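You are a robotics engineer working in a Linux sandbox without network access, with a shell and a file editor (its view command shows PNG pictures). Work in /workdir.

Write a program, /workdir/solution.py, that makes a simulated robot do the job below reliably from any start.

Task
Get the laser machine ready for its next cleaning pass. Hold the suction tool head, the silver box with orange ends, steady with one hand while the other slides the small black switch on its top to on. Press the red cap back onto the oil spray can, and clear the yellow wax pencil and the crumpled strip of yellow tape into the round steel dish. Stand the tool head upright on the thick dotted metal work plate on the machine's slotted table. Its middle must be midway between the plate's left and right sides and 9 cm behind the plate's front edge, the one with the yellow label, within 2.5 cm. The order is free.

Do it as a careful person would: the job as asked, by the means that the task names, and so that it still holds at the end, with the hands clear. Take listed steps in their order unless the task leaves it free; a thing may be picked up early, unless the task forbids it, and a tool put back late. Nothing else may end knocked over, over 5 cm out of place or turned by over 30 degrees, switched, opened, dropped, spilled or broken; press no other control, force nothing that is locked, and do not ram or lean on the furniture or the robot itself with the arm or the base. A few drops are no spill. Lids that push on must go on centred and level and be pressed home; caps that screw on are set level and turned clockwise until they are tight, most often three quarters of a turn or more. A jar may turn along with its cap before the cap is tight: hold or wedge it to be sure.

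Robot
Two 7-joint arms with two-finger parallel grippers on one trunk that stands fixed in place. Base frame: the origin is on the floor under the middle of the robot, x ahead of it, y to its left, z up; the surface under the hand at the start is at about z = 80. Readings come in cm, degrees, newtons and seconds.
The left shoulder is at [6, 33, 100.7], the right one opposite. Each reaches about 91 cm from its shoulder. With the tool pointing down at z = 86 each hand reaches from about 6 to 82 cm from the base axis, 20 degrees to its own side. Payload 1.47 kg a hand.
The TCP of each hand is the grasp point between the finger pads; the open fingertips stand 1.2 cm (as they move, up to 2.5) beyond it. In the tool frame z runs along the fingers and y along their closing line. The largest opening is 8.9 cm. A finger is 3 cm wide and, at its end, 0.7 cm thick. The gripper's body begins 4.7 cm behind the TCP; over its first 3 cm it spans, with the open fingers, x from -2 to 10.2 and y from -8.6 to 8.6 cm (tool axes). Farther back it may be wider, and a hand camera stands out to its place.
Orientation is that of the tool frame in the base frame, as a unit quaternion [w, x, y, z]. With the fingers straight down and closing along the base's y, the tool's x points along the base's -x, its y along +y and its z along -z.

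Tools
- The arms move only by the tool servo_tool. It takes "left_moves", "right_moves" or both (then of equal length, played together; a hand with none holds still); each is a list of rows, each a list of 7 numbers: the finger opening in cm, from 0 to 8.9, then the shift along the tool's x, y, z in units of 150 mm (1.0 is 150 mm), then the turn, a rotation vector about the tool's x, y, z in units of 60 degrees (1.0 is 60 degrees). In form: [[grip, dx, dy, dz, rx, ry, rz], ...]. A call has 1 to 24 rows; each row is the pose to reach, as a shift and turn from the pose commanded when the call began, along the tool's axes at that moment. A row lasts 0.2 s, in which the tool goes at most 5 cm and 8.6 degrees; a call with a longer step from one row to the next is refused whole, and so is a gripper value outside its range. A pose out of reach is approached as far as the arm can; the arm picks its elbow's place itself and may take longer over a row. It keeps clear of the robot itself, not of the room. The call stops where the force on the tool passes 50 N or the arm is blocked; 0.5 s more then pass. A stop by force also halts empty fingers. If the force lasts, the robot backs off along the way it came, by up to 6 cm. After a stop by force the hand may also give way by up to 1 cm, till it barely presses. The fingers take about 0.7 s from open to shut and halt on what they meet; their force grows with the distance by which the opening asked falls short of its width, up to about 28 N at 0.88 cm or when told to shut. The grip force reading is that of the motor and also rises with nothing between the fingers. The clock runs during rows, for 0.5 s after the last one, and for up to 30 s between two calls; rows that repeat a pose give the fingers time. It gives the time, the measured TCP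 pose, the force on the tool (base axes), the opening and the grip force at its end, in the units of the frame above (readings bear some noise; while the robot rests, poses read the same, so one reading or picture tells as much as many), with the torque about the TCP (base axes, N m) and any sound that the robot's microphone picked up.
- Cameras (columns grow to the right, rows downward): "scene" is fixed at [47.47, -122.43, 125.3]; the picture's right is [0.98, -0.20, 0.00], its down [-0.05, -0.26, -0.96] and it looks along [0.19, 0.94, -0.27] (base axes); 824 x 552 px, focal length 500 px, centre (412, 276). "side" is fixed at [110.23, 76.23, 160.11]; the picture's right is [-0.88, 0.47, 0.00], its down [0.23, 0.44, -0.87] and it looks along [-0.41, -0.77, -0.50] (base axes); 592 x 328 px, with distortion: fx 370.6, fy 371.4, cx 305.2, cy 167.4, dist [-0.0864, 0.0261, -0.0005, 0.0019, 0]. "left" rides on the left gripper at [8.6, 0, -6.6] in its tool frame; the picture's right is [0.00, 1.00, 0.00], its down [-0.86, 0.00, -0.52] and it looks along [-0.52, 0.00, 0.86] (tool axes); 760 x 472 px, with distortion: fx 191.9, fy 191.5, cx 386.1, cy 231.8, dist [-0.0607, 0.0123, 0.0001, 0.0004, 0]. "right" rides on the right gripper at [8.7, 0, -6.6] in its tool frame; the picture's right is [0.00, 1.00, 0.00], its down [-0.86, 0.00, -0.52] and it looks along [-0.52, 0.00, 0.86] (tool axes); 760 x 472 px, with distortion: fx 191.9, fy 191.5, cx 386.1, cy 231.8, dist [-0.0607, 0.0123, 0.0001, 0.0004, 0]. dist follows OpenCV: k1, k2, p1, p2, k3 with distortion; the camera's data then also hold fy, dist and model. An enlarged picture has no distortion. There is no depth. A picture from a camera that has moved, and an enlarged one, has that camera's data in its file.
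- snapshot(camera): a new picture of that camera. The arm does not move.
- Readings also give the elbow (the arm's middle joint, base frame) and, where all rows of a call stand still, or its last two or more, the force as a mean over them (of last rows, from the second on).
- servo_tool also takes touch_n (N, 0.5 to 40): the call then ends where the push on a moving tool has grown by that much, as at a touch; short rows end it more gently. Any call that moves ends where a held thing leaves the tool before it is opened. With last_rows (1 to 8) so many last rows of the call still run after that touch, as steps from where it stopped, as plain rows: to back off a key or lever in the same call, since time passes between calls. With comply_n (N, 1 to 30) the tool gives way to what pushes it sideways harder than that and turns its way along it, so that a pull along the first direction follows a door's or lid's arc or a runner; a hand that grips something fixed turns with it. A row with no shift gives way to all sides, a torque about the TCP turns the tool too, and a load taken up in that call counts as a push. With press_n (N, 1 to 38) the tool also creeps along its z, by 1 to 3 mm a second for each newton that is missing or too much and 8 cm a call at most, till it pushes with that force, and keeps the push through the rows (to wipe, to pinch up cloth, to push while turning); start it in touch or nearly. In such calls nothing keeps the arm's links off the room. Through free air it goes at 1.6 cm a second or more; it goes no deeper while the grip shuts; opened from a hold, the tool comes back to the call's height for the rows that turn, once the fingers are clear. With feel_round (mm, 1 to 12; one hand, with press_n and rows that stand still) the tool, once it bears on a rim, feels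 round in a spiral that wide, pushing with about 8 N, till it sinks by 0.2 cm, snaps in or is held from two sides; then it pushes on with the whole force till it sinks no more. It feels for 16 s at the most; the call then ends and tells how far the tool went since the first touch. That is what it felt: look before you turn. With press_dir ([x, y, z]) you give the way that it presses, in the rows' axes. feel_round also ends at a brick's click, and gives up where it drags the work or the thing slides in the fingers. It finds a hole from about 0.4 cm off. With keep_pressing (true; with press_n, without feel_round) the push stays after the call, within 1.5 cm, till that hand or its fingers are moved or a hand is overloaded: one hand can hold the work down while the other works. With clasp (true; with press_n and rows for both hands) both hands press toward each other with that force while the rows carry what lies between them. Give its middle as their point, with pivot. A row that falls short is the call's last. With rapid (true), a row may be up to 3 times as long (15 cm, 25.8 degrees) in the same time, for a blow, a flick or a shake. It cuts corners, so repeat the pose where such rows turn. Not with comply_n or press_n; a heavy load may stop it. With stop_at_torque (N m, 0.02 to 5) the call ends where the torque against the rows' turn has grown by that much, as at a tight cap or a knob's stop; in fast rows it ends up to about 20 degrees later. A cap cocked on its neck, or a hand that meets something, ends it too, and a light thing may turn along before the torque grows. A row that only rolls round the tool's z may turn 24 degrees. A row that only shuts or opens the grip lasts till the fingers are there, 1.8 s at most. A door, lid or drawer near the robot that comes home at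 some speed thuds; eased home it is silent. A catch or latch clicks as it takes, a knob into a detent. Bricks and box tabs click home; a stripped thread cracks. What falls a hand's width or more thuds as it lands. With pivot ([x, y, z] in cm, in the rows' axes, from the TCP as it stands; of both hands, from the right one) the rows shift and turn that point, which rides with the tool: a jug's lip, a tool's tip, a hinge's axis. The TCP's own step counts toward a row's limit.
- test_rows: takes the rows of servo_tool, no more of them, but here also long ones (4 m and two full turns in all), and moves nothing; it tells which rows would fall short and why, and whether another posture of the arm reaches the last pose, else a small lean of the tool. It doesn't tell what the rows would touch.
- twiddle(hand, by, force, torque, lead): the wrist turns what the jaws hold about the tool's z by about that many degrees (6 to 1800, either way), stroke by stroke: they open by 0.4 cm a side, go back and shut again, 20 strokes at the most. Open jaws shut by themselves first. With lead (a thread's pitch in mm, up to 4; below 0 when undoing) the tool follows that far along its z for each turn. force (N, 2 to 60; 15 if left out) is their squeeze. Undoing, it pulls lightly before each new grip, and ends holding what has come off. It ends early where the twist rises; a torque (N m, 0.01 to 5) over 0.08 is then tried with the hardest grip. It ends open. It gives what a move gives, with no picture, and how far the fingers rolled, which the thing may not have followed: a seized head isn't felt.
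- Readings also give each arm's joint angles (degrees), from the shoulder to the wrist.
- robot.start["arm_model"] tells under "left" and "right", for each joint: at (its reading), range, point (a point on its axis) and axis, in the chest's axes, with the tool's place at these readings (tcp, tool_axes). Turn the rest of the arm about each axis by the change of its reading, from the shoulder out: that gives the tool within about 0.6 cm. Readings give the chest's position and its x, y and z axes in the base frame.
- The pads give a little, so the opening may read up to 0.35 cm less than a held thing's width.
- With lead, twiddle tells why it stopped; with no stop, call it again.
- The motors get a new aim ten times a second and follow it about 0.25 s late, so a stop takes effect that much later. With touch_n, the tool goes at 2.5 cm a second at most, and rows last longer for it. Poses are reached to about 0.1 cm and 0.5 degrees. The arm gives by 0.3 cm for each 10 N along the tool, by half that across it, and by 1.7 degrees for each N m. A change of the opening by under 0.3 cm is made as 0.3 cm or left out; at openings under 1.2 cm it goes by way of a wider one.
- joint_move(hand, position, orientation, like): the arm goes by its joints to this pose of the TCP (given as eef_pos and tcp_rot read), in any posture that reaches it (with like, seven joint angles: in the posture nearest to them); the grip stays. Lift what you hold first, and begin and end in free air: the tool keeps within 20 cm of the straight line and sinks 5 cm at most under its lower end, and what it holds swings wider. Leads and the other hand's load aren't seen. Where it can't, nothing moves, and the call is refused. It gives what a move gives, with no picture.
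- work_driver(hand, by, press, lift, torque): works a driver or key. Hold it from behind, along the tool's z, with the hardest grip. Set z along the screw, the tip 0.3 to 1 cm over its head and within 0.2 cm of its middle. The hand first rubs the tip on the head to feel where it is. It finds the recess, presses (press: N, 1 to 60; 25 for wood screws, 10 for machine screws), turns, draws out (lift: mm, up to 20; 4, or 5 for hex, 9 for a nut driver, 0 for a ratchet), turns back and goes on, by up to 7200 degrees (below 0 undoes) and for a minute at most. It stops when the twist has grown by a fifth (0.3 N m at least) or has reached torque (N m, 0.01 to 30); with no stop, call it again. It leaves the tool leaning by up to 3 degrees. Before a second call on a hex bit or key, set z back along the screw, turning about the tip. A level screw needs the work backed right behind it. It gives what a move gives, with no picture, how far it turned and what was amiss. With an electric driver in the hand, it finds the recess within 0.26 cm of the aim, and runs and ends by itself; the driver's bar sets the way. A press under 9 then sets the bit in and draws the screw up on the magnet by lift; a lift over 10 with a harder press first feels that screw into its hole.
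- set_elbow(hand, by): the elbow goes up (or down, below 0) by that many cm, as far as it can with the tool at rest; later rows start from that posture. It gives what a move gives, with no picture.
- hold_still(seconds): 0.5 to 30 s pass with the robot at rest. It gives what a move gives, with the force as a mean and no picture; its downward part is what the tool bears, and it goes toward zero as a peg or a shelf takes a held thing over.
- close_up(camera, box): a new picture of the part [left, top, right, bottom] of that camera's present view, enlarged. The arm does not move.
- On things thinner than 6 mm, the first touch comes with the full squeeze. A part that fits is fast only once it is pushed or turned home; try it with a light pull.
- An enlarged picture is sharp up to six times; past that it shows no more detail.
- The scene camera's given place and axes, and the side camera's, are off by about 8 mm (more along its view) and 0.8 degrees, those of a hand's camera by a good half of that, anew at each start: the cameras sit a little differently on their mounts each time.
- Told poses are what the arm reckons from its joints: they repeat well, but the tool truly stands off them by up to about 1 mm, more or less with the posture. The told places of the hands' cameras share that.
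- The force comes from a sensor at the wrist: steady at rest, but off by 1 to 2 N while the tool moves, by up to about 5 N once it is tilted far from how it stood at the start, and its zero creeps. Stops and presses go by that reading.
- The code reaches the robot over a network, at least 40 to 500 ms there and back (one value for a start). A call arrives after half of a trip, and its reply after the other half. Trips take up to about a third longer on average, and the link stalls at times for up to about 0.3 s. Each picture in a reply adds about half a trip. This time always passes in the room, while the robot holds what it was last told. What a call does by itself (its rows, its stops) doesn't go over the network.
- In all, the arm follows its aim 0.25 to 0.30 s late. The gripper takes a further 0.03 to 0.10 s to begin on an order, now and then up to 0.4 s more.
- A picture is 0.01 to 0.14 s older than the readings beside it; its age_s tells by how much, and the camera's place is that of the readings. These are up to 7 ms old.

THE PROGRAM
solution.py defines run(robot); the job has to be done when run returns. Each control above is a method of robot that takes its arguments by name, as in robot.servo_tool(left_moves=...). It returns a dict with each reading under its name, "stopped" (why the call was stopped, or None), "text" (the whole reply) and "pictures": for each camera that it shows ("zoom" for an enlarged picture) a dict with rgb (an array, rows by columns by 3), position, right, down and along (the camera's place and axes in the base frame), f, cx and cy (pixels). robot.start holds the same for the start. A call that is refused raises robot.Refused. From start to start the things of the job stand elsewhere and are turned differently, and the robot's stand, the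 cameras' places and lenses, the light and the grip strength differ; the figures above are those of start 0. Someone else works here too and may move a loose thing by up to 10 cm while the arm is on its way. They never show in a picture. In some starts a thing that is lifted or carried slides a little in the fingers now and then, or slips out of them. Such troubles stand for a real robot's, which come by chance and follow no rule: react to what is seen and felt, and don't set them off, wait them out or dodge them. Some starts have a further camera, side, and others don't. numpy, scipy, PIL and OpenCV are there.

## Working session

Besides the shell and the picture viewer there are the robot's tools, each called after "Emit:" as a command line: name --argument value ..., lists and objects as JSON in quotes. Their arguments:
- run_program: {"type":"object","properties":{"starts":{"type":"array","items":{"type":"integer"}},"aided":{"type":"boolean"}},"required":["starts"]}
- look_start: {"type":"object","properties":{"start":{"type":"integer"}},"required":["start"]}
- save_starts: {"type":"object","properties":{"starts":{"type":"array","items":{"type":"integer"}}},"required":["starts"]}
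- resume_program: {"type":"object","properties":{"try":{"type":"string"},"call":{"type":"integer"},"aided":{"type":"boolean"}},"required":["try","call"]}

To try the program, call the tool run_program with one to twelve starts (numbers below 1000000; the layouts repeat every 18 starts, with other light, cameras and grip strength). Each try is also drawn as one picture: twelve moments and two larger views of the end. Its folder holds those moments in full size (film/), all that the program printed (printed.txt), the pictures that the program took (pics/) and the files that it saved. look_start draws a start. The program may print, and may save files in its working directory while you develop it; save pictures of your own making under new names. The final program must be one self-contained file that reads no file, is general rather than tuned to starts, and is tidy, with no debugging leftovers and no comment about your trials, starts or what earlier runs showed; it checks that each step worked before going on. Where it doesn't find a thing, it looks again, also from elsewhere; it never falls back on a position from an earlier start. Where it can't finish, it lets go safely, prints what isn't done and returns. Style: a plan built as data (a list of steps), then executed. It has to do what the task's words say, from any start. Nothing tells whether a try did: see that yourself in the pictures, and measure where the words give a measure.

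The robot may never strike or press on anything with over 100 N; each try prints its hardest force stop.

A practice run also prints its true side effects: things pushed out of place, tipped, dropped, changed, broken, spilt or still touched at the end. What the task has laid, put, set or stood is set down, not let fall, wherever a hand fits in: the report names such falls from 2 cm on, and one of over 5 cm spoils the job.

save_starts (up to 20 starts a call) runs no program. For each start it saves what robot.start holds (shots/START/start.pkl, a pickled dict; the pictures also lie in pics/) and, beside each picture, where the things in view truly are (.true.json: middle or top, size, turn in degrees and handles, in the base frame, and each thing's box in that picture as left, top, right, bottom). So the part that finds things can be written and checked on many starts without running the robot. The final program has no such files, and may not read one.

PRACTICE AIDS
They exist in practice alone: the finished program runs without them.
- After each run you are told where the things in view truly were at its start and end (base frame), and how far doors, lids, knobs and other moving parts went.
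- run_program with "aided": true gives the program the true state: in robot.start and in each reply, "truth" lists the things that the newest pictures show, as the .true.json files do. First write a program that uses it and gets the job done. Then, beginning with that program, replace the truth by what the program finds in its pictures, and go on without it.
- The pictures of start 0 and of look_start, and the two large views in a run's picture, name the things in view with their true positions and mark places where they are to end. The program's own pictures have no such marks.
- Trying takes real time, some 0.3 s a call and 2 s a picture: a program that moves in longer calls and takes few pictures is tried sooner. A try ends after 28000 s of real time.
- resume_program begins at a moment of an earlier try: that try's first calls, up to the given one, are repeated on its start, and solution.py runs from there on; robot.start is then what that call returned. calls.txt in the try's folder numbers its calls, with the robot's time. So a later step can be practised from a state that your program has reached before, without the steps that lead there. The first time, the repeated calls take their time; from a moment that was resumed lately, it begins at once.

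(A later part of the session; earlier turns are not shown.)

View /workdir/tmp/m_scene0.png

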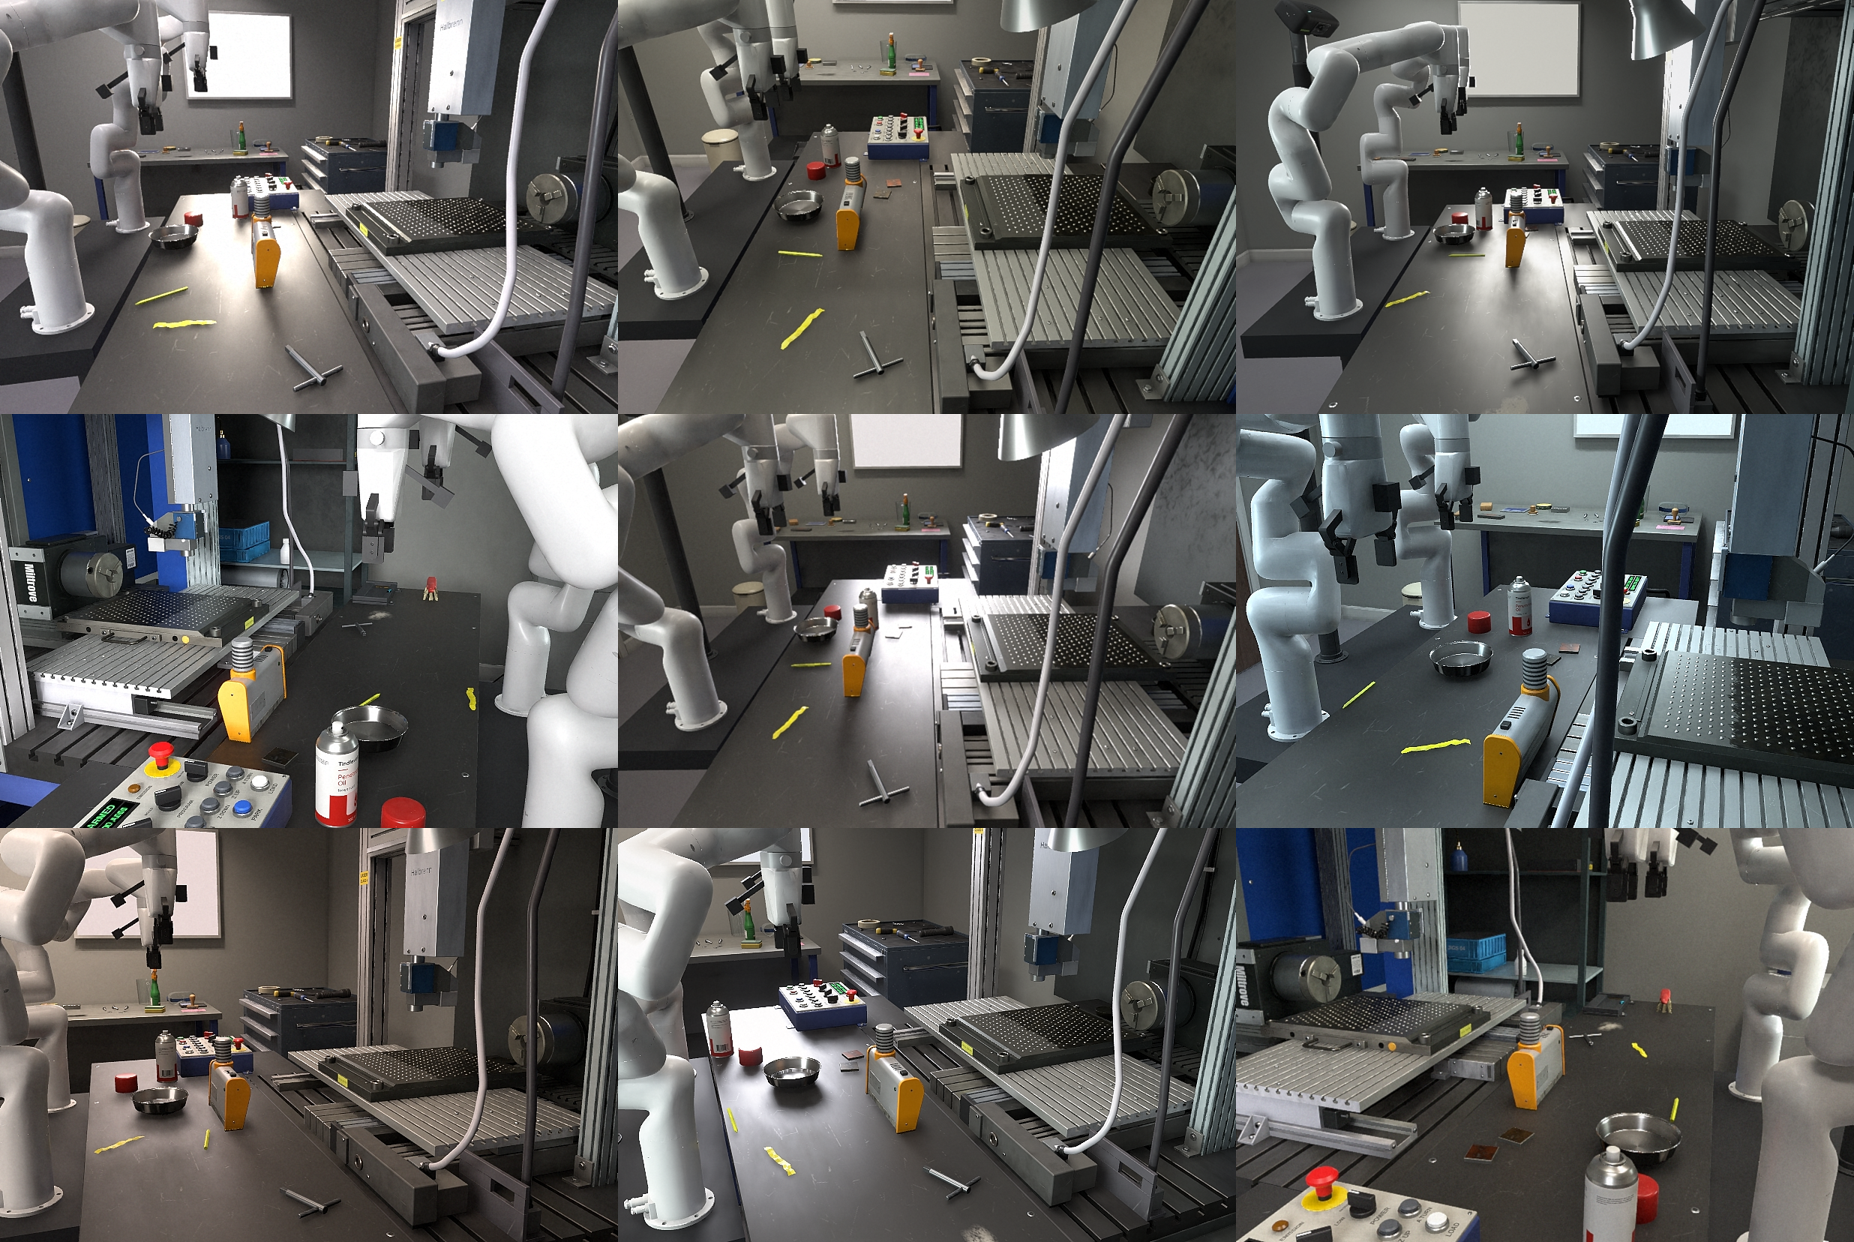

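View /workdir/tmp/m_scene1.png

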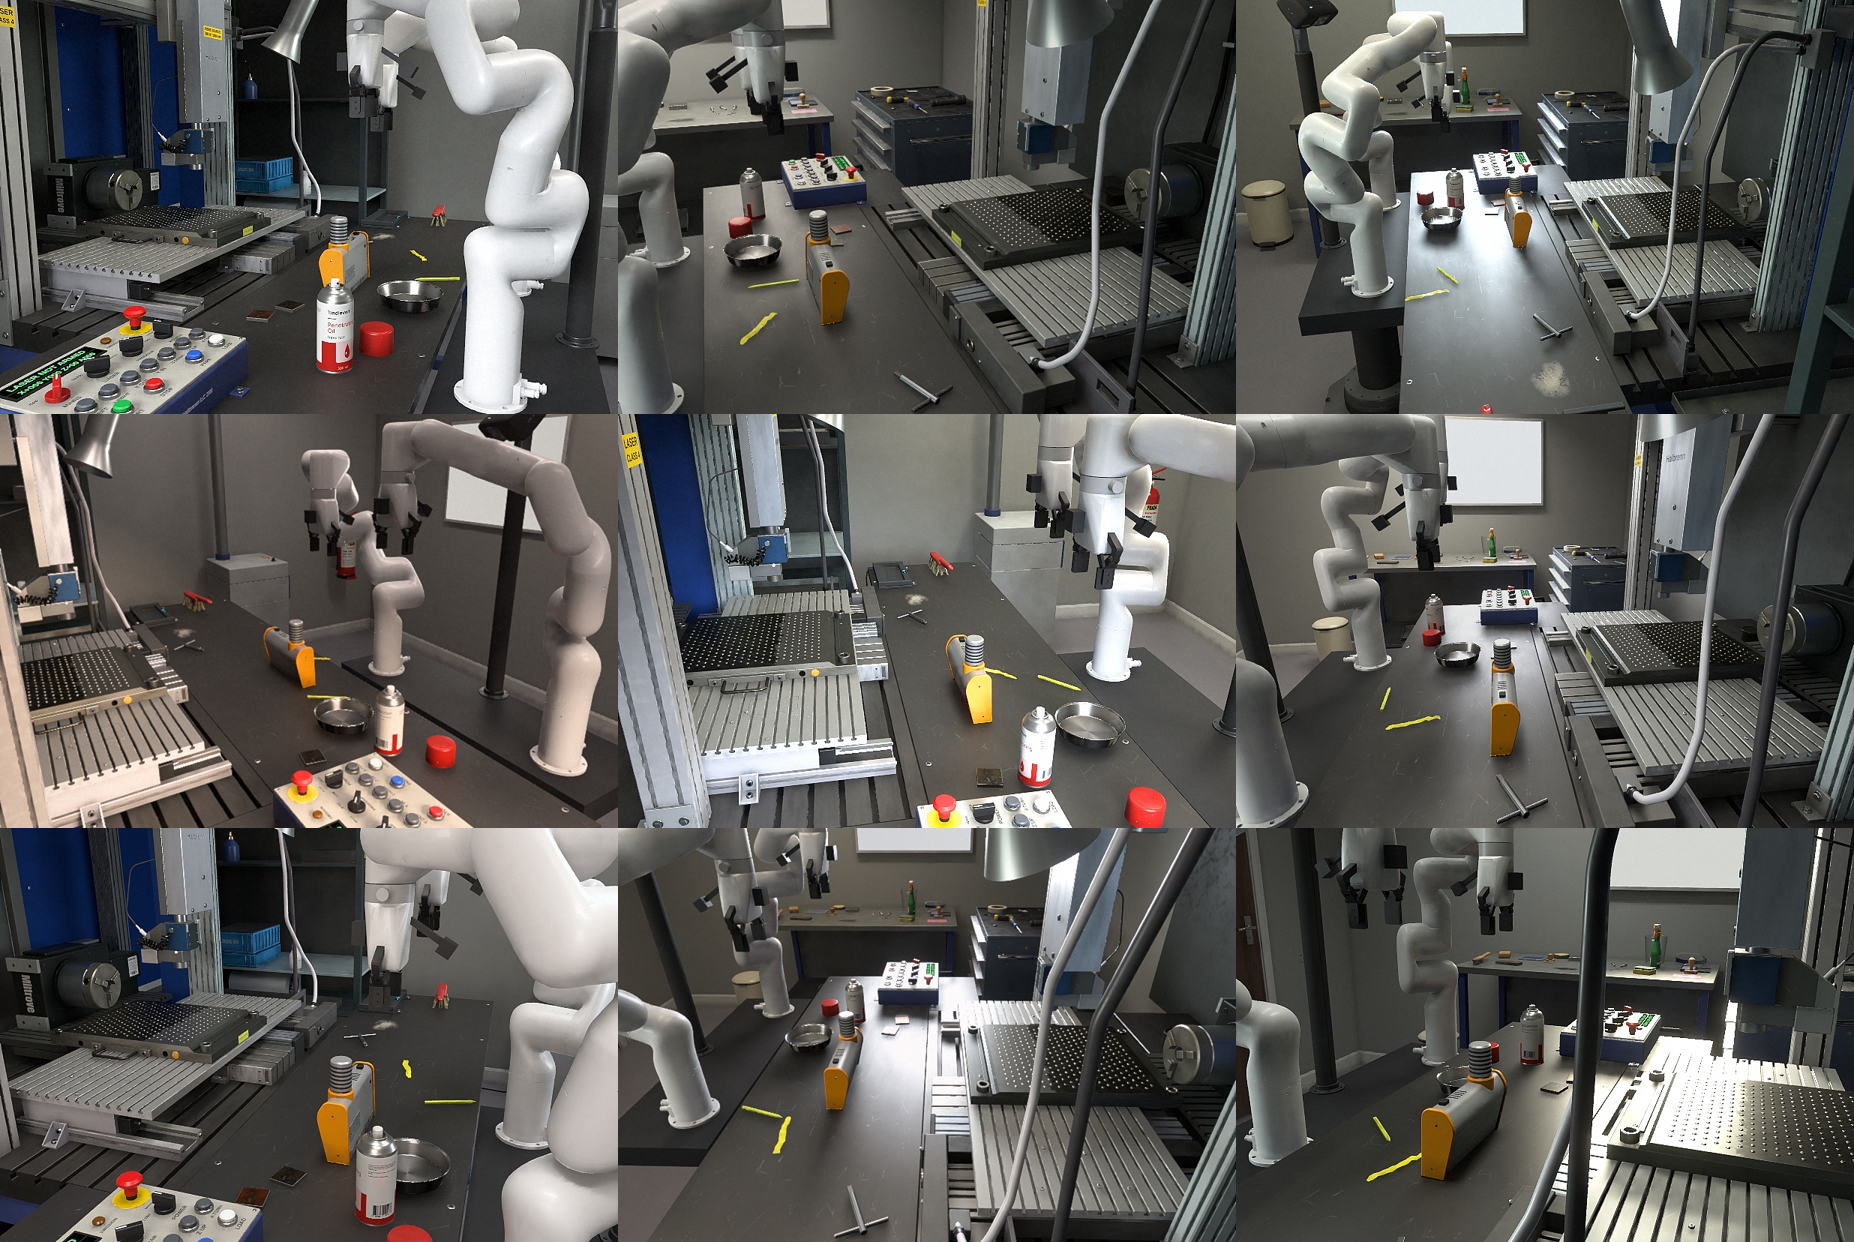

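```bash
cd /workdir; cat > solution.py <<'EOF'
import numpy as np, time, pickle
from scipy.spatial.transform import Rotation as Rot
def quat(R):
    q=Rot.from_matrix(R).as_quat(); return [q[3],q[0],q[1],q[2]]
def frame(yaw,lean=0):
    D=np.diag([-1.,1,-1])
    return Rot.from_euler('z',yaw,degrees=True).as_matrix()@Rot.from_euler('y',-lean,degrees=True).as_matrix()@D
def run(robot):
    print([m for m in dir(robot) if not m.startswith('_')])
    print(robot.start.get('truth'))
    t=time.time()
    r=robot.servo_tool(right_moves=[[8.9,0,0,0.1,0,0,0]])
    print(time.time()-t, list(r), list(r['pictures']), r['text'])
    t=time.time()
    r=robot.joint_move(hand='right',position=[48,-27,112],orientation=quat(frame(0,0)))
    print(time.time()-t, r['text'])
    r=robot.snapshot(camera='right'); print(r['text'],list(r))
    r=robot.close_up(camera='right',box=[230,130,530,330]); print(r['text'],{k:(v if k!='rgb' else v.shape) for k,v in r['pictures']['zoom'].items()})
    r=robot.close_up(camera='scene',box=[300,230,440,400]); print(r['text'],{k:(v if k!='rgb' else v.shape) for k,v in r['pictures']['zoom'].items()})
    r=robot.close_up(camera='scene',box=[450,230,750,380])
    r=robot.joint_move(hand='right',position=[72,-31,118],orientation=quat(frame(0,45)))
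    print(r['text'])
    r=robot.snapshot(camera='right')
    r=robot.close_up(camera='right',box=[230,80,530,330])
    r=robot.test_rows(right_moves=[[8.9,0,0,2,0,0,0]]); print(r)
    r=robot.joint_move(hand='right',position=[35,-27,104],orientation=quat(frame(0,45)))
    r=robot.snapshot(camera='right')
    r=robot.close_up(camera='right',box=[230,80,530,330])
    r=robot.close_up(camera='side',box=[380,200,470,290])
EOF
```

```text
(no output)
```

Emit:
run_program --starts '[0]' --aided true

```text
start 0: the program ran to its end; ended at 12 s after 14 calls; force stops 0; side effects: none; picture: runs/002_start0/film.png
truly, at the start (base frame, cm): suction tool head middle [54.4, -26.8, 89.7], turned -90.0 degrees; tool head switch middle [54.2, -34.6, 92.8], slid to 0.0 (shut 0.0, open 0.9); penetrating oil can middle [48.9, 21.1, 88.1], turned 148.0 degrees; wax pencil middle [29.7, -37.8, 80.4], turned 118.0 degrees; steel parts dish middle [28.0, -4.2, 82.1], turned -8.0 degrees; crumpled tape middle [36.1, -50.3, 80.2], turned 176.0 degrees; metal work plate middle [103.6, -28.2, 92.0], turned -90.0 degrees
truly, at the end (base frame, cm): suction tool head middle [54.4, -26.8, 89.7], turned -90.0 degrees; tool head switch middle [54.2, -34.6, 92.8], slid to 0.0 (shut 0.0, open 0.9); penetrating oil can middle [48.9, 21.1, 88.1], turned 148.0 degrees; wax pencil middle [29.7, -37.8, 80.4], turned 118.0 degrees; steel parts dish middle [28.0, -4.2, 82.1], turned -8.0 degrees; crumpled tape middle [36.1, -50.3, 80.2], turned 176.0 degrees; metal work plate middle [103.6, -28.2, 92.0], turned -90.0 degrees; sooty test piece middle [56.5, -0.8, 80.4], turned -102.0 degrees
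truly, parts that move: tool head switch slides from 0 (shut) to 9 (open) mm: 0 at the start, 0 to 0 on the way, 0 at the end; laser head slides from -40 (shut) to 58 (open) mm: 0 at the start, 0 to 0 on the way, 0 at the end; slotted table slides from -4 (shut) to 190 (open) mm: 0 at the start, 0 to 0 on the way, 0 at the end
40.6, 'age_s': 0.028, 'rgb': (473, 760, 3)}
3.25 times; it has an f, cx and cy of its own {'position': array([  47.47, -122.43,  125.3 ]), 'right': array([ 0.9795, -0.2012,  0.    ]), 'down': array([-0.0542, -0.2639, -0.963 ]), 'along': array([ 0.1938,  0.9433, -0.2694]), 'f': 1624.5, 'cx': 548.4, 'cy': 149.4, 'age_s': 0.104, 'rgb': (552, 824, 3)}
time_s: 7.3
left_eef_pos: [39.11, 1.77, 127.69]
left_tcp_rot: [0.0, 0.0, 1.0, 0.0]
left_force: [0.0, -0.1, 0.1]
left_moment: [0.01, 0.0, -0.01]
left_grip_width: 8.87
left_grip_force: 0.1
left_joint angles: [40.1, 16.4, 5.3, 41.0, -1.8, 122.7, -135.8]
left_elbow: [15.78, 24.1, 127.29]
right_eef_pos: [71.99, -30.99, 118.01]
right_tcp_rot: [0.382, 0.0, 0.924, -0.002]
right_force: [-0.1, -0.1, -0.1]
right_moment: [-0.07, 0.03, 0.02]
right_grip_width: 8.87
right_grip_force: 0.0
right_joint angles: [-32.9, 7.0, 37.3, 95.6, -11.0, 34.2, -171.0]
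right_elbow: [14.21, -34.49, 129.33]
chest position: [0.0, -0.01, 100.71]
chest axes: [[1.0, 0.0, 0.0], [0.0, 1.0, 0.0], [0.0, 0.0, 1.0]]
{'stopped': None, 'text': 'every row is in reach', 'every row is in reach': '', 'truth': [{'name': 'suction tool head', 'centre': [54.4, -26.8, 89.7], 'size': [22.5, 6.5, 19.4], 'yaw': -90.0, 'tilt': 0, 'foot_top_z': [80.0, 99.4], 'handles': [[54.6, -21.2, 96.5]]}, {'name': 'tool head switch', 'centre': [54.2, -34.6, 92.8], 'handles': [[54.2, -34.6, 93.2]], 'moves': 'slides', 'axis': [0.0, -1.0, 0.0], 'now': 0.0, 'shut_open': [0.0, 0.9]}, {'name': 'penetrating oil can', 'centre': [48.9, 21.1, 88.1], 'size': [6.6, 6.6, 16.2], 'yaw': 148.0, 'tilt': 0, 'foot_top_z': [80.0, 96.1]}, {'name': 'wax pencil', 'centre': [29.7, -37.8, 80.4], 'size': [0.8, 11.8, 0.7], 'yaw': 118.0, 'tilt': 0, 'foot_top_z': [80.0, 80.7]}, {'name': 'steel parts dish', 'centre': [28.0, -4.2, 82.1], 'size': [15.0, 14.6, 4.2], 'yaw': -8.0, 'tilt': 0, 'foot_top_z': [80.0, 84.2]}, {'name': 'crumpled tape', 'centre': [36.1, -50.3, 80.2], 'size': [12.5, 1.4, 0.4], 'yaw': 176.0, 'tilt': 0, 'foot_top_z': [80.0, 80.4]}, {'name': 'metal work plate', 'centre': [103.6, -28.2, 92.0], 'size': [38.3, 46.3, 4.0], 'yaw': -90.0, 'tilt': 0, 'foot_top_z': [90.0, 94.0], 'handles': [[105.2, -9.6, 90.9]]}, {'name': 'laser head', 'centre': [99.2, -39.8, 142.0], 'moves': 'slides', 'axis': [0.0, 0.0, 1.0], 'now': 0.0, 'shut_open': [-4.0, 5.8]}, {'name': 'slotted table', 'centre': [99.4, -30.1, 88.3], 'moves': 'slides', 'axis': [-1.0, 0.0, 0.0], 'now': 0.0, 'shut_open': [-0.4, 19.0]}], 'pictures': {}}
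```

```bash
cd /workdir/runs/002_start0; ls -R . | head -60; cat calls.txt; cut -c1-400 printed.txt | head -70
```

```text
.:
calls.txt
film
film.png
pics
printed.txt
solution.py

./film:
00_0s.png
01_0s.png
02_0s.png
03_7s.png
04_7s.png
05_7s.png
06_7s.png
07_7s.png
08_7s.png
09_12s.png
10_12s.png
11_12s.png

./pics:
000_left.json
000_left.png
000_right.json
000_right.png
000_scene.json
000_scene.png
000_side.json
000_side.png
003_right.json
003_right.png
004_zoom.json
004_zoom.png
005_zoom.json
005_zoom.png
006_zoom.json
006_zoom.png
009_right.json
009_right.png
010_zoom.json
010_zoom.png
013_right.json
013_right.png
014_zoom.json
014_zoom.png
015_zoom.json
015_zoom.png
1 0.9 s servo_tool
2 2.6 s joint_move
3 2.9 s snapshot
4 3.2 s close_up
5 3.6 s close_up
6 4.0 s close_up
7 7.3 s joint_move
8 7.5 s snapshot
9 7.9 s close_up
10 8.3 s test_rows
11 11.1 s joint_move
12 11.3 s snapshot
13 11.7 s close_up
14 12.0 s close_up
['Refused', 'start']
[{'name': 'suction tool head', 'centre': [54.4, -26.8, 89.7], 'size': [22.5, 6.5, 19.4], 'yaw': -90.0, 'tilt': 0, 'foot_top_z': [80.0, 99.4], 'handles': [[54.6, -21.2, 96.5]]}, {'name': 'tool head switch', 'centre': [54.2, -34.6, 92.8], 'handles': [[54.2, -34.6, 93.2]], 'moves': 'slides', 'axis': [0.0, -1.0, 0.0], 'now': 0.0, 'shut_open': [0.0, 0.9]}, {'name': 'penetrating oil can', 'centre': [48.
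0.9416134357452393 ['stopped', 'text', 'time_s', 'left_eef_pos', 'left_tcp_rot', 'left_force', 'left_moment', 'left_grip_width', 'left_grip_force', 'left_joint angles', 'left_elbow', 'right_eef_pos', 'right_tcp_rot', 'right_force', 'right_moment', 'right_grip_width', 'right_grip_force', 'right_joint angles', 'right_elbow', "right joints allow a turn about the tool's z of", 'chest position', 'chest
left_eef_pos: [39.11, 1.77, 127.69]
left_tcp_rot: [0.001, 0.0, 1.0, 0.0]
left_force: [0.0, 0.1, 0.0]
left_moment: [-0.02, 0.01, 0.0]
left_grip_width: 8.87
left_grip_force: 0.0
left_joint angles: [40.1, 16.4, 5.3, 41.0, -1.8, 122.7, -135.8]
left_elbow: [15.78, 24.1, 127.29]
right_eef_pos: [29.34, -25.86, 116.5]
right_tcp_rot: [-0.001, 0.0, 1.0, -0.001]
right_force: [0.1, -0.2, 0.2]
right_moment: [0.03, 0.02, 0.0]
right_grip_width: 8.87
right_grip_force: 0.1
right_joint angles: [63.9, -47.1, -22.7, 117.2, -17.1, 106.9, -137.0]
right_elbow: [-0.2, -50.18, 124.2]
right joints allow a turn about the tool's z of: [360.0, -110.0]
chest position: [0.0, -0.01, 100.71]
chest axes: [[1.0, 0.0, 0.0], [0.0, 1.0, 0.0], [0.0, 0.0, 1.0]]
1.378610372543335 time_s: 2.6
left_eef_pos: [39.12, 1.78, 127.69]
left_tcp_rot: [0.001, 0.0, 1.0, 0.0]
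left_force: [-0.1, 0.1, -0.2]
left_moment: [-0.02, -0.03, 0.0]
left_grip_width: 8.87
left_grip_force: 0.0
left_joint angles: [40.1, 16.3, 5.3, 41.0, -1.8, 122.7, -135.8]
left_elbow: [15.78, 24.1, 127.29]
right_eef_pos: [48.08, -27.02, 112.02]
right_tcp_rot: [0.0, 0.0, 1.0, 0.0]
right_force: [-0.1, -0.2, -0.1]
right_moment: [0.01, -0.02, -0.01]
right_grip_width: 8.87
right_grip_force: 0.1
right_joint angles: [73.2, -18.3, -53.8, 101.5, -14.7, 89.5, -159.0]
right_elbow: [8.29, -40.18, 129.5]
chest position: [0.0, -0.01, 100.71]
chest axes: [[1.0, 0.0, 0.0], [0.0, 1.0, 0.0], [0.0, 0.0, 1.0]]
taken ['stopped', 'text', 'taken', 'truth', 'pictures']
2.24 times; it has an f, cx and cy of its own {'position': array([ 39.37, -27.02, 118.68]), 'right': array([1.1e-03, 1.0e+00, 4.0e-04]), 'down': array([ 0.8555, -0.0012,  0.5178]), 'along': array([ 5.178e-01, -2.000e-04, -8.555e-01]), 'f': 429.9, 'cx': 395.5, 'cy': 240.6, 'age_s': 0.028, 'rgb': (473, 760, 3)}
3.25 times; it has an f, cx and cy of its own {'position': array([  47.47, -122.43,  125.3 ]), 'right': array([ 0.9795, -0.2012,  0.    ]), 'down': array([-0.0542, -0.2639, -0.963 ]), 'along': array([ 0.1938,  0.9433, -0.2694]), 'f': 1624.5, 'cx': 548.4, 'cy': 149.4, 'age_s': 0.104, 'rgb': (552, 824, 3)}
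time_s: 7.3
left_eef_pos: [39.11, 1.77, 127.69]
left_tcp_rot: [0.0, 0.0, 1.0, 0.0]
left_force: [0.0, -0.1, 0.1]
left_moment: [0.01, 0.0, -0.01]
left_grip_width: 8.87
left_grip_force: 0.1
left_joint angles: [40.1, 16.4, 5.3, 41.0, -1.8, 122.7, -135.8]
left_elbow: [15.78, 24.1, 127.29]
right_eef_pos: [71.99, -30.99, 118.01]
right_tcp_rot: [0.382, 0.0, 0.924, -0.002]
right_force: [-0.1, -0.1, -0.1]
right_moment: [-0.07, 0.03, 0.02]
right_grip_width: 8.87
right_grip_force: 0.0
right_joint angles: [-32.9, 7.0, 37.3, 95.6, -11.0, 34.2, -171.0]
right_elbow: [14.21, -34.49, 129.33]
chest position: [0.0, -0.01, 100.71]
chest axes: [[1.0, 0.0, 0.0], [0.0, 1.0, 0.0], [0.0, 0.0, 1.0]]
{'stopped': None, 'text': 'every row is in reach', 'every row is in reach': '', 'truth': [{'name': 'suction tool head', 'centre': [54.4, -26.8, 89.7], 'size': [22.5, 6.5, 19.4], 'yaw': -90.0, 'tilt': 0, 'foot_top_z': [80.0, 99.4], 'handles': [[54.6, -21.2, 96.5]]}, {'name': 'tool head switch', 'centre': [54.2, -34.6, 92.8], 'handles': [[54.2, -34.6, 93.2]], 'moves': 'slides', 'axis': [0.0, -1.0, 0
```

View /workdir/runs/002_start0/film.png

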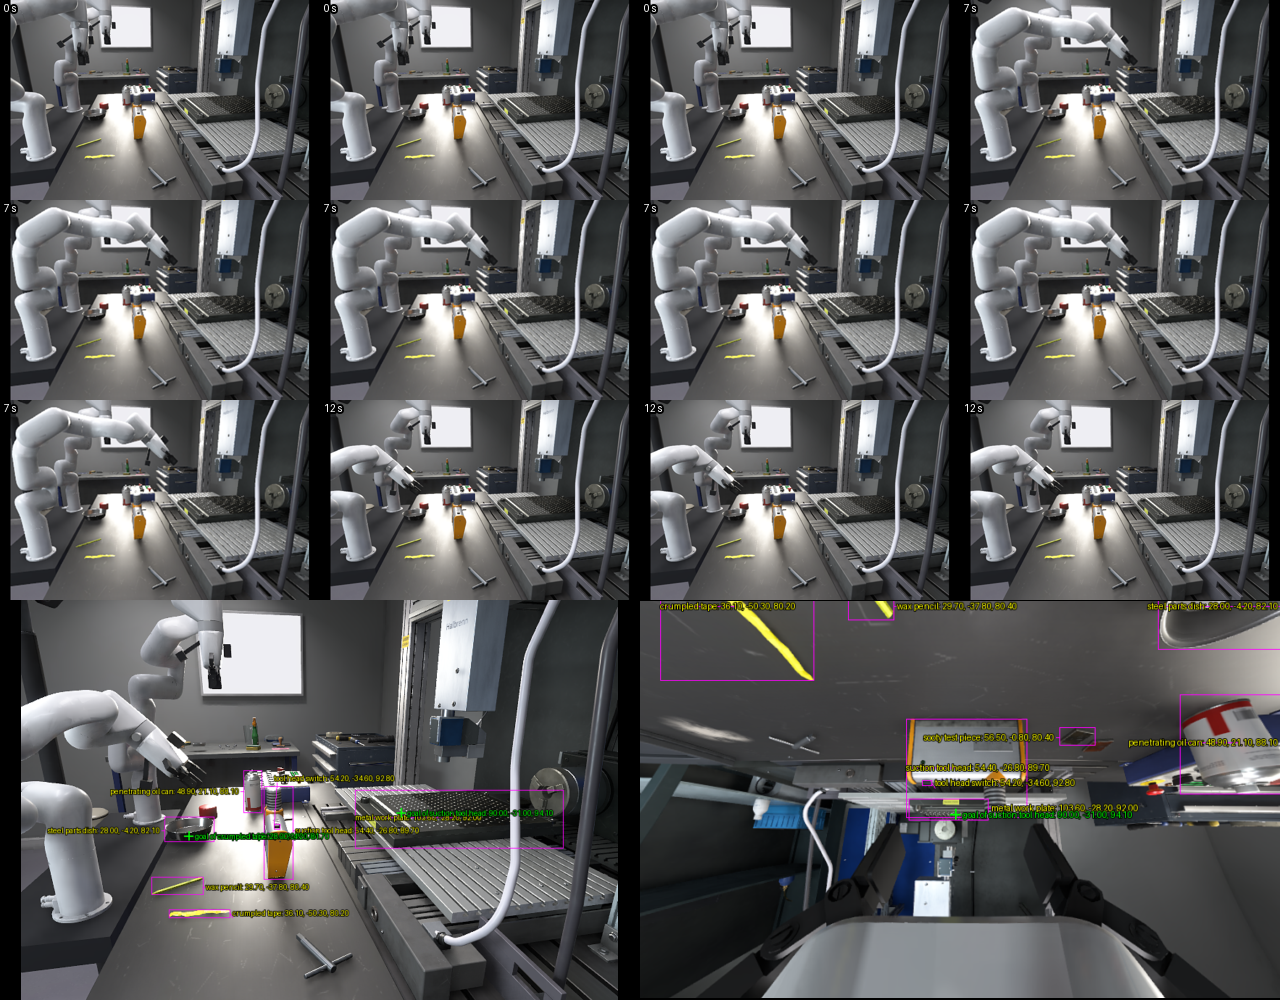

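View /workdir/runs/002_start0/pics/004_zoom.png

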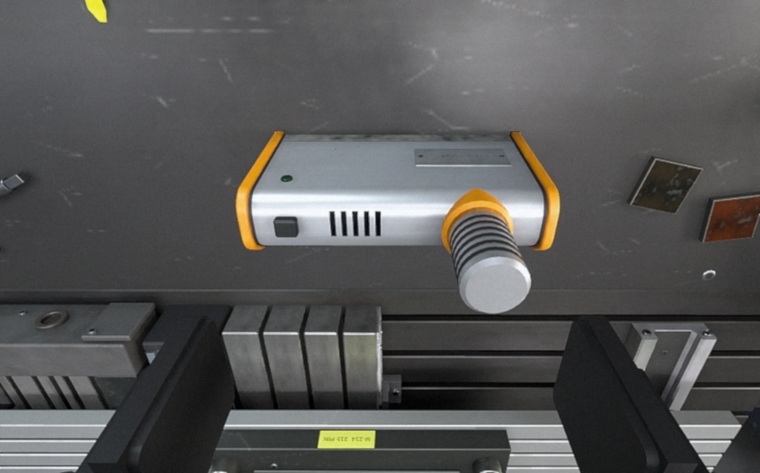

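View /workdir/runs/002_start0/pics/005_zoom.png

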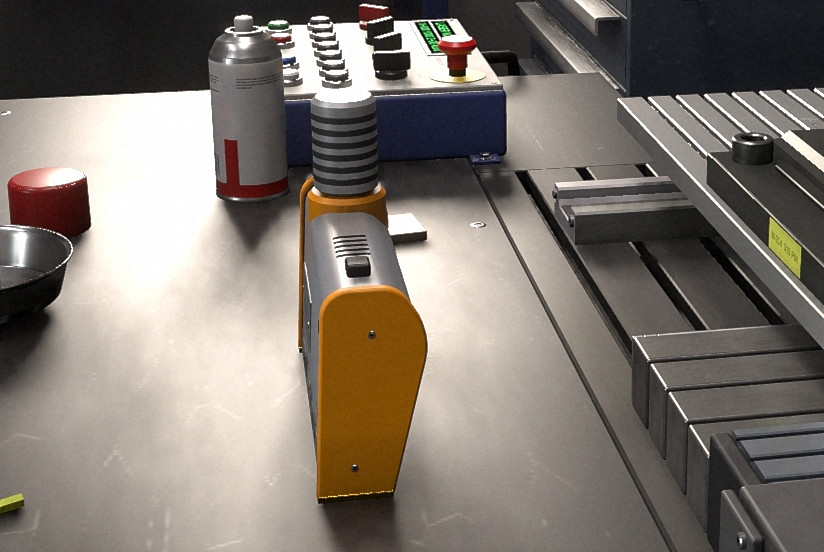

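View /workdir/runs/002_start0/pics/010_zoom.png

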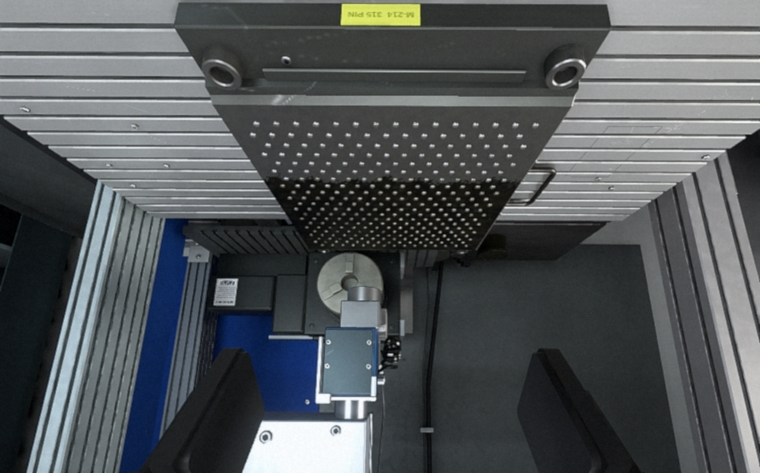

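View /workdir/runs/002_start0/pics/006_zoom.png

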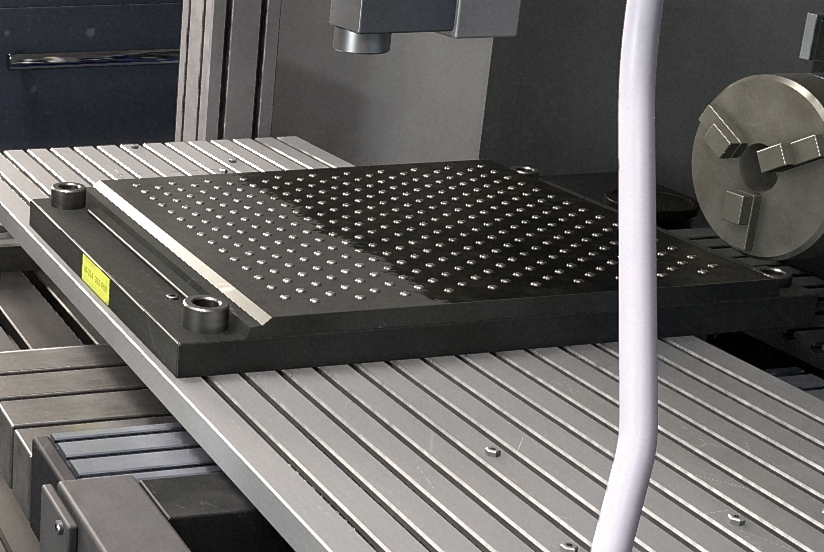

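View /workdir/runs/002_start0/pics/015_zoom.png

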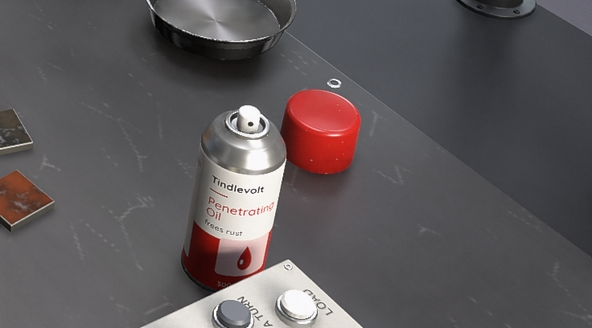

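```bash
cd /workdir; sed -n 3p runs/002_start0/printed.txt | cut -c380-700; cat > tmp/kin.py <<'EOF'
import numpy as np, pickle
from scipy.spatial.transform import Rotation as Rot
class Arm:
    def __init__(s,m,chest):
        s.at=np.radians(m['at']); s.lim=np.radians(m['range']); s.p=np.array(m['point'])+chest
        s.a=np.array(m['axis']); s.a/=np.linalg.norm(s.a,axis=1)[:,None]
        s.tcp=np.array(m['tcp'])+chest; s.R=np.array(m['tool_axes']).T
    def fk(s,q):
        R=np.eye(3); t=np.zeros(3); P=[];A=[]
        for i in range(7):
            P.append(R@s.p[i]+t); A.append(R@s.a[i])
            Ri=Rot.from_rotvec(s.a[i]*(q[i]-s.at[i])).as_matrix()
            t=R@(s.p[i]-Ri@s.p[i])+t; R=R@Ri
        return R@s.tcp+t,R@s.R,np.array(P),np.array(A)
if __name__=='__main__':
    np.set_printoptions(precision=2,suppress=True)
    for i in (0,5):
        st=pickle.load(open(f'shots/{i}/start.pkl','rb'))
        for h in('left','right'):
            a=Arm(st['arm_model'][h],np.array(st['chest position']))
            p,R,P,A=a.fk(np.zeros(7)); print(h,p,R.T,P,A,sep='\n')
EOF
python3 tmp/kin.py | head -60; python3 -c "import cv2; print(cv2.__version__, hasattr(cv2,'SIFT_create'))"; pip list 2>/dev/null | head -30
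```

```text
est position', 'chest axes', 'truth', 'pictures'] [] time_s: 0.9
left
[ -4.11  32.99 188.94]
[[-1.  0. -0.]
 [-0. -1. -0.]
 [-0. -0.  1.]]
[[  6.    32.99 100.71]
 [  6.    32.99 100.71]
 [  6.    32.99 130.01]
 [ 11.25  32.99 130.01]
 [  3.5   32.99 164.26]
 [  3.5   32.99 164.26]
 [ -4.1   32.99 173.96]]
[[ 0.  0. -1.]
 [-0.  1.  0.]
 [-0. -0. -1.]
 [ 0.  1. -0.]
 [ 0.  0. -1.]
 [-0.  1.  0.]
 [ 0.  0. -1.]]
right
[ -4.11 -33.01 188.94]
[[-1.  0.  0.]
 [-0. -1.  0.]
 [ 0.  0.  1.]]
[[  6.   -33.01 100.71]
 [  6.   -33.01 100.71]
 [  6.   -33.01 130.  ]
 [ 11.25 -33.01 130.01]
 [  3.49 -33.01 164.26]
 [  3.49 -33.01 164.26]
 [ -4.1  -33.01 173.96]]
[[ 0.  0.  1.]
 [-0.  1.  0.]
 [-0. -0.  1.]
 [-0.  1. -0.]
 [ 0.  0.  1.]
 [ 0.  1. -0.]
 [ 0.  0.  1.]]
left
[ -4.1   33.02 188.94]
[[-1.  0.  0.]
 [-0. -1.  0.]
 [ 0.  0.  1.]]
[[  5.99  33.01 100.7 ]
 [  5.99  33.01 100.7 ]
 [  5.99  33.01 130.  ]
 [ 11.24  33.01 130.  ]
 [  3.49  33.01 164.26]
 [  3.49  33.01 164.26]
 [ -4.1   33.01 173.96]]
[[ 0.  0. -1.]
 [ 0.  1.  0.]
 [-0.  0. -1.]
 [ 0.  1. -0.]
 [-0. -0. -1.]
 [ 0.  1. -0.]
 [-0. -0. -1.]]
right
[ -4.11 -33.   188.94]
[[-1.  0. -0.]
4.12.0 True
```

```bash
cd /workdir; mkdir -p dev data; cat > dev/base.py <<'EOF'
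import numpy as np, cv2, pickle
from scipy.spatial.transform import Rotation as Rot

UP = np.array([0.0, 0.0, 1.0])
def unit(v):
    v=np.asarray(v,float); return v/np.linalg.norm(v,axis=-1,keepdims=True)
def flat(deg):
    return np.array([np.cos(np.radians(deg)), np.sin(np.radians(deg)), 0.0])
def tool_frame(heading, lean=0.0):
    h=flat(heading); s,c=np.sin(np.radians(lean)),np.cos(np.radians(lean))
    x=c*h+s*UP; z=s*h-c*UP
    return np.column_stack([x,np.cross(z,x),z])
def to_quat(R):
    x,y,z,w=Rot.from_matrix(R).as_quat(); return [float(w),float(x),float(y),float(z)]
def from_quat(q):
    return Rot.from_quat([q[1],q[2],q[3],q[0]]).as_matrix()
def spin(axis,ang):
    K=np.array([[0,-axis[2],axis[1]],[axis[2],0,-axis[0]],[-axis[1],axis[0],0]])
    return np.eye(3)+np.sin(ang)[:,None,None]*K+(1-np.cos(ang))[:,None,None]*(K@K)
class Chain:
    def __init__(s,m,chest):
        s.at=np.radians(m['at']); s.lim=np.radians(m['range']); s.p=np.array(m['point'])+chest
        s.a=unit(m['axis']); s.tcp=np.array(m['tcp'])+chest; s.R=Rot.from_matrix(np.array(m['tool_axes']).T).as_matrix()
    def fk(s,Q):
        n=len(Q); R=np.tile(np.eye(3),(n,1,1)); t=np.zeros((n,3)); P=[];A=[]
        for i in range(7):
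            P.append(R@s.p[i]+t); A.append(R@s.a[i])
            R=R@spin(s.a[i],Q[:,i]-s.at[i]); t=P[-1]-R@s.p[i]
        return R@s.tcp+t,R@s.R,np.stack(P,1),np.stack(A,1)
    def ik(s,pos,R,Q,iters=60,margin=4):
        Q=Q.copy(); lo=s.lim[:,0]+np.radians(margin); hi=s.lim[:,1]-np.radians(margin)
        for _ in range(iters):
            p,Rn,P,A=s.fk(Q)
            e=np.concatenate([(pos-p)/30,Rot.from_matrix(R@Rn.transpose(0,2,1)).as_rotvec()],1)
            if np.abs(e).max()<3e-4: break
            J=np.concatenate([np.cross(A,p[:,None]-P)/30,A],2).transpose(0,2,1)
            d=(J.transpose(0,2,1)@np.linalg.solve(J@J.transpose(0,2,1)+1e-3*np.eye(6),e[...,None]))[...,0]
            d/=np.maximum(1,np.abs(d).max(1,keepdims=True)/0.4)
            Q=np.clip(Q+d,lo,hi)
        return Q,np.linalg.norm(e,axis=1)<2e-3
class Hand:
    def __init__(s,robot,name,shared):
        s.robot=robot; s.name=name; s.sh=shared; s.side=1 if name=='left' else -1
        s.chain=Chain(robot.start['arm_model'][name],np.array(robot.start['chest position'])); s.grip=8.9
    def read(s,k): return np.array(s.sh['last'][f'{s.name}_{k}'],float)
    @property
    def pos(s): return s.read('eef_pos')
    @property
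    def R(s): return from_quat(s.read('tcp_rot'))
    @property
    def q(s): return np.radians(s.read('joint angles'))
    def line(s,pos=None,R=None,grip=None,step=4.0,turn=7.0,**kw):
        if grip is not None: s.grip=grip
        pos=s.pos if pos is None else np.array(pos,float); R=s.R if R is None else R
        while True:
            d=s.R.T@(pos-s.pos); w=np.degrees(Rot.from_matrix(s.R.T@R).as_rotvec())
            n=int(max(1,np.ceil(np.linalg.norm(d)/step),np.ceil(np.linalg.norm(w)/turn)))
            rows=[[s.grip,*(d*k/n/15).tolist(),*(w*k/n/60).tolist()] for k in range(1,min(n,24)+1)]
            r=s.sh['last']=s.robot.servo_tool(**{s.name+'_moves':rows},**kw)
            if n<=24 or r['stopped']: return r
    def jump(s,pos,R,like=None):
        kw={} if like is None else dict(like=np.degrees(like).tolist())
        r=s.sh['last']=s.robot.joint_move(hand=s.name,position=[float(v) for v in pos],orientation=to_quat(R),**kw); return r
    def __str__(s):
        return f"{s.name} p{s.pos} q{s.read('joint angles')} el{s.read('elbow')} F{s.read('force')} M{s.read('moment')} w{s.read('grip_width')} gf{s.read('grip_force')} stop={s.sh['last']['stopped']}"
def hands(robot):
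    sh={'last':robot.start}
    return Hand(robot,'left',sh),Hand(robot,'right',sh)
EOF
cat > solution.py <<'EOF'
import sys; sys.path.insert(0,'/workdir/dev')
from base import *
def run(robot):
    L,R=hands(robot); pics=[]
    def shot(h,tag,box=None):
        r=robot.snapshot(camera=h.name) if box is None else robot.close_up(camera=h.name,box=box)
        p=list(r['pictures'].values())[0]; p['tag']=tag; p['cam']=h.name; p['truth']=r.get('truth'); pics.append(p)
    for h in (L,R): shot(h,'cal')
    L.line([30,30,122])
    for h in (R,L):
        s=h.side
        for (x,y,z),hd,lean in (((42,22,116),-110,0),((44,12,114),-40,15),((48,16,114),0,40),((44,20,116),60,0)):
            h.line([x,y*s,z],tool_frame(hd*s,lean)); print(h); shot(h,'cal')
        h.line([35,35*s,120],tool_frame(0,0)); print(h)
    T={t['name']:t for t in robot.start['truth']}
    py=T['metal work plate']['centre'][1]-2.8; gx=T['metal work plate']['centre'][0]-13.6
    for p,hd,lean in (((gx-25,py,112),0,70),((gx-18,py,110),0,85),((gx-22,py+15,110),-20,70),((gx-22,py-12,110),20,70),((gx-35,py,125),0,110)):
        R.line(p,tool_frame(hd,lean)); print(R); shot(R,'plate'); shot(R,'platez',[230,60,530,300])
    pickle.dump(pics,open('pics.pkl','wb'))
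EOF
```

```text
(no output)
```

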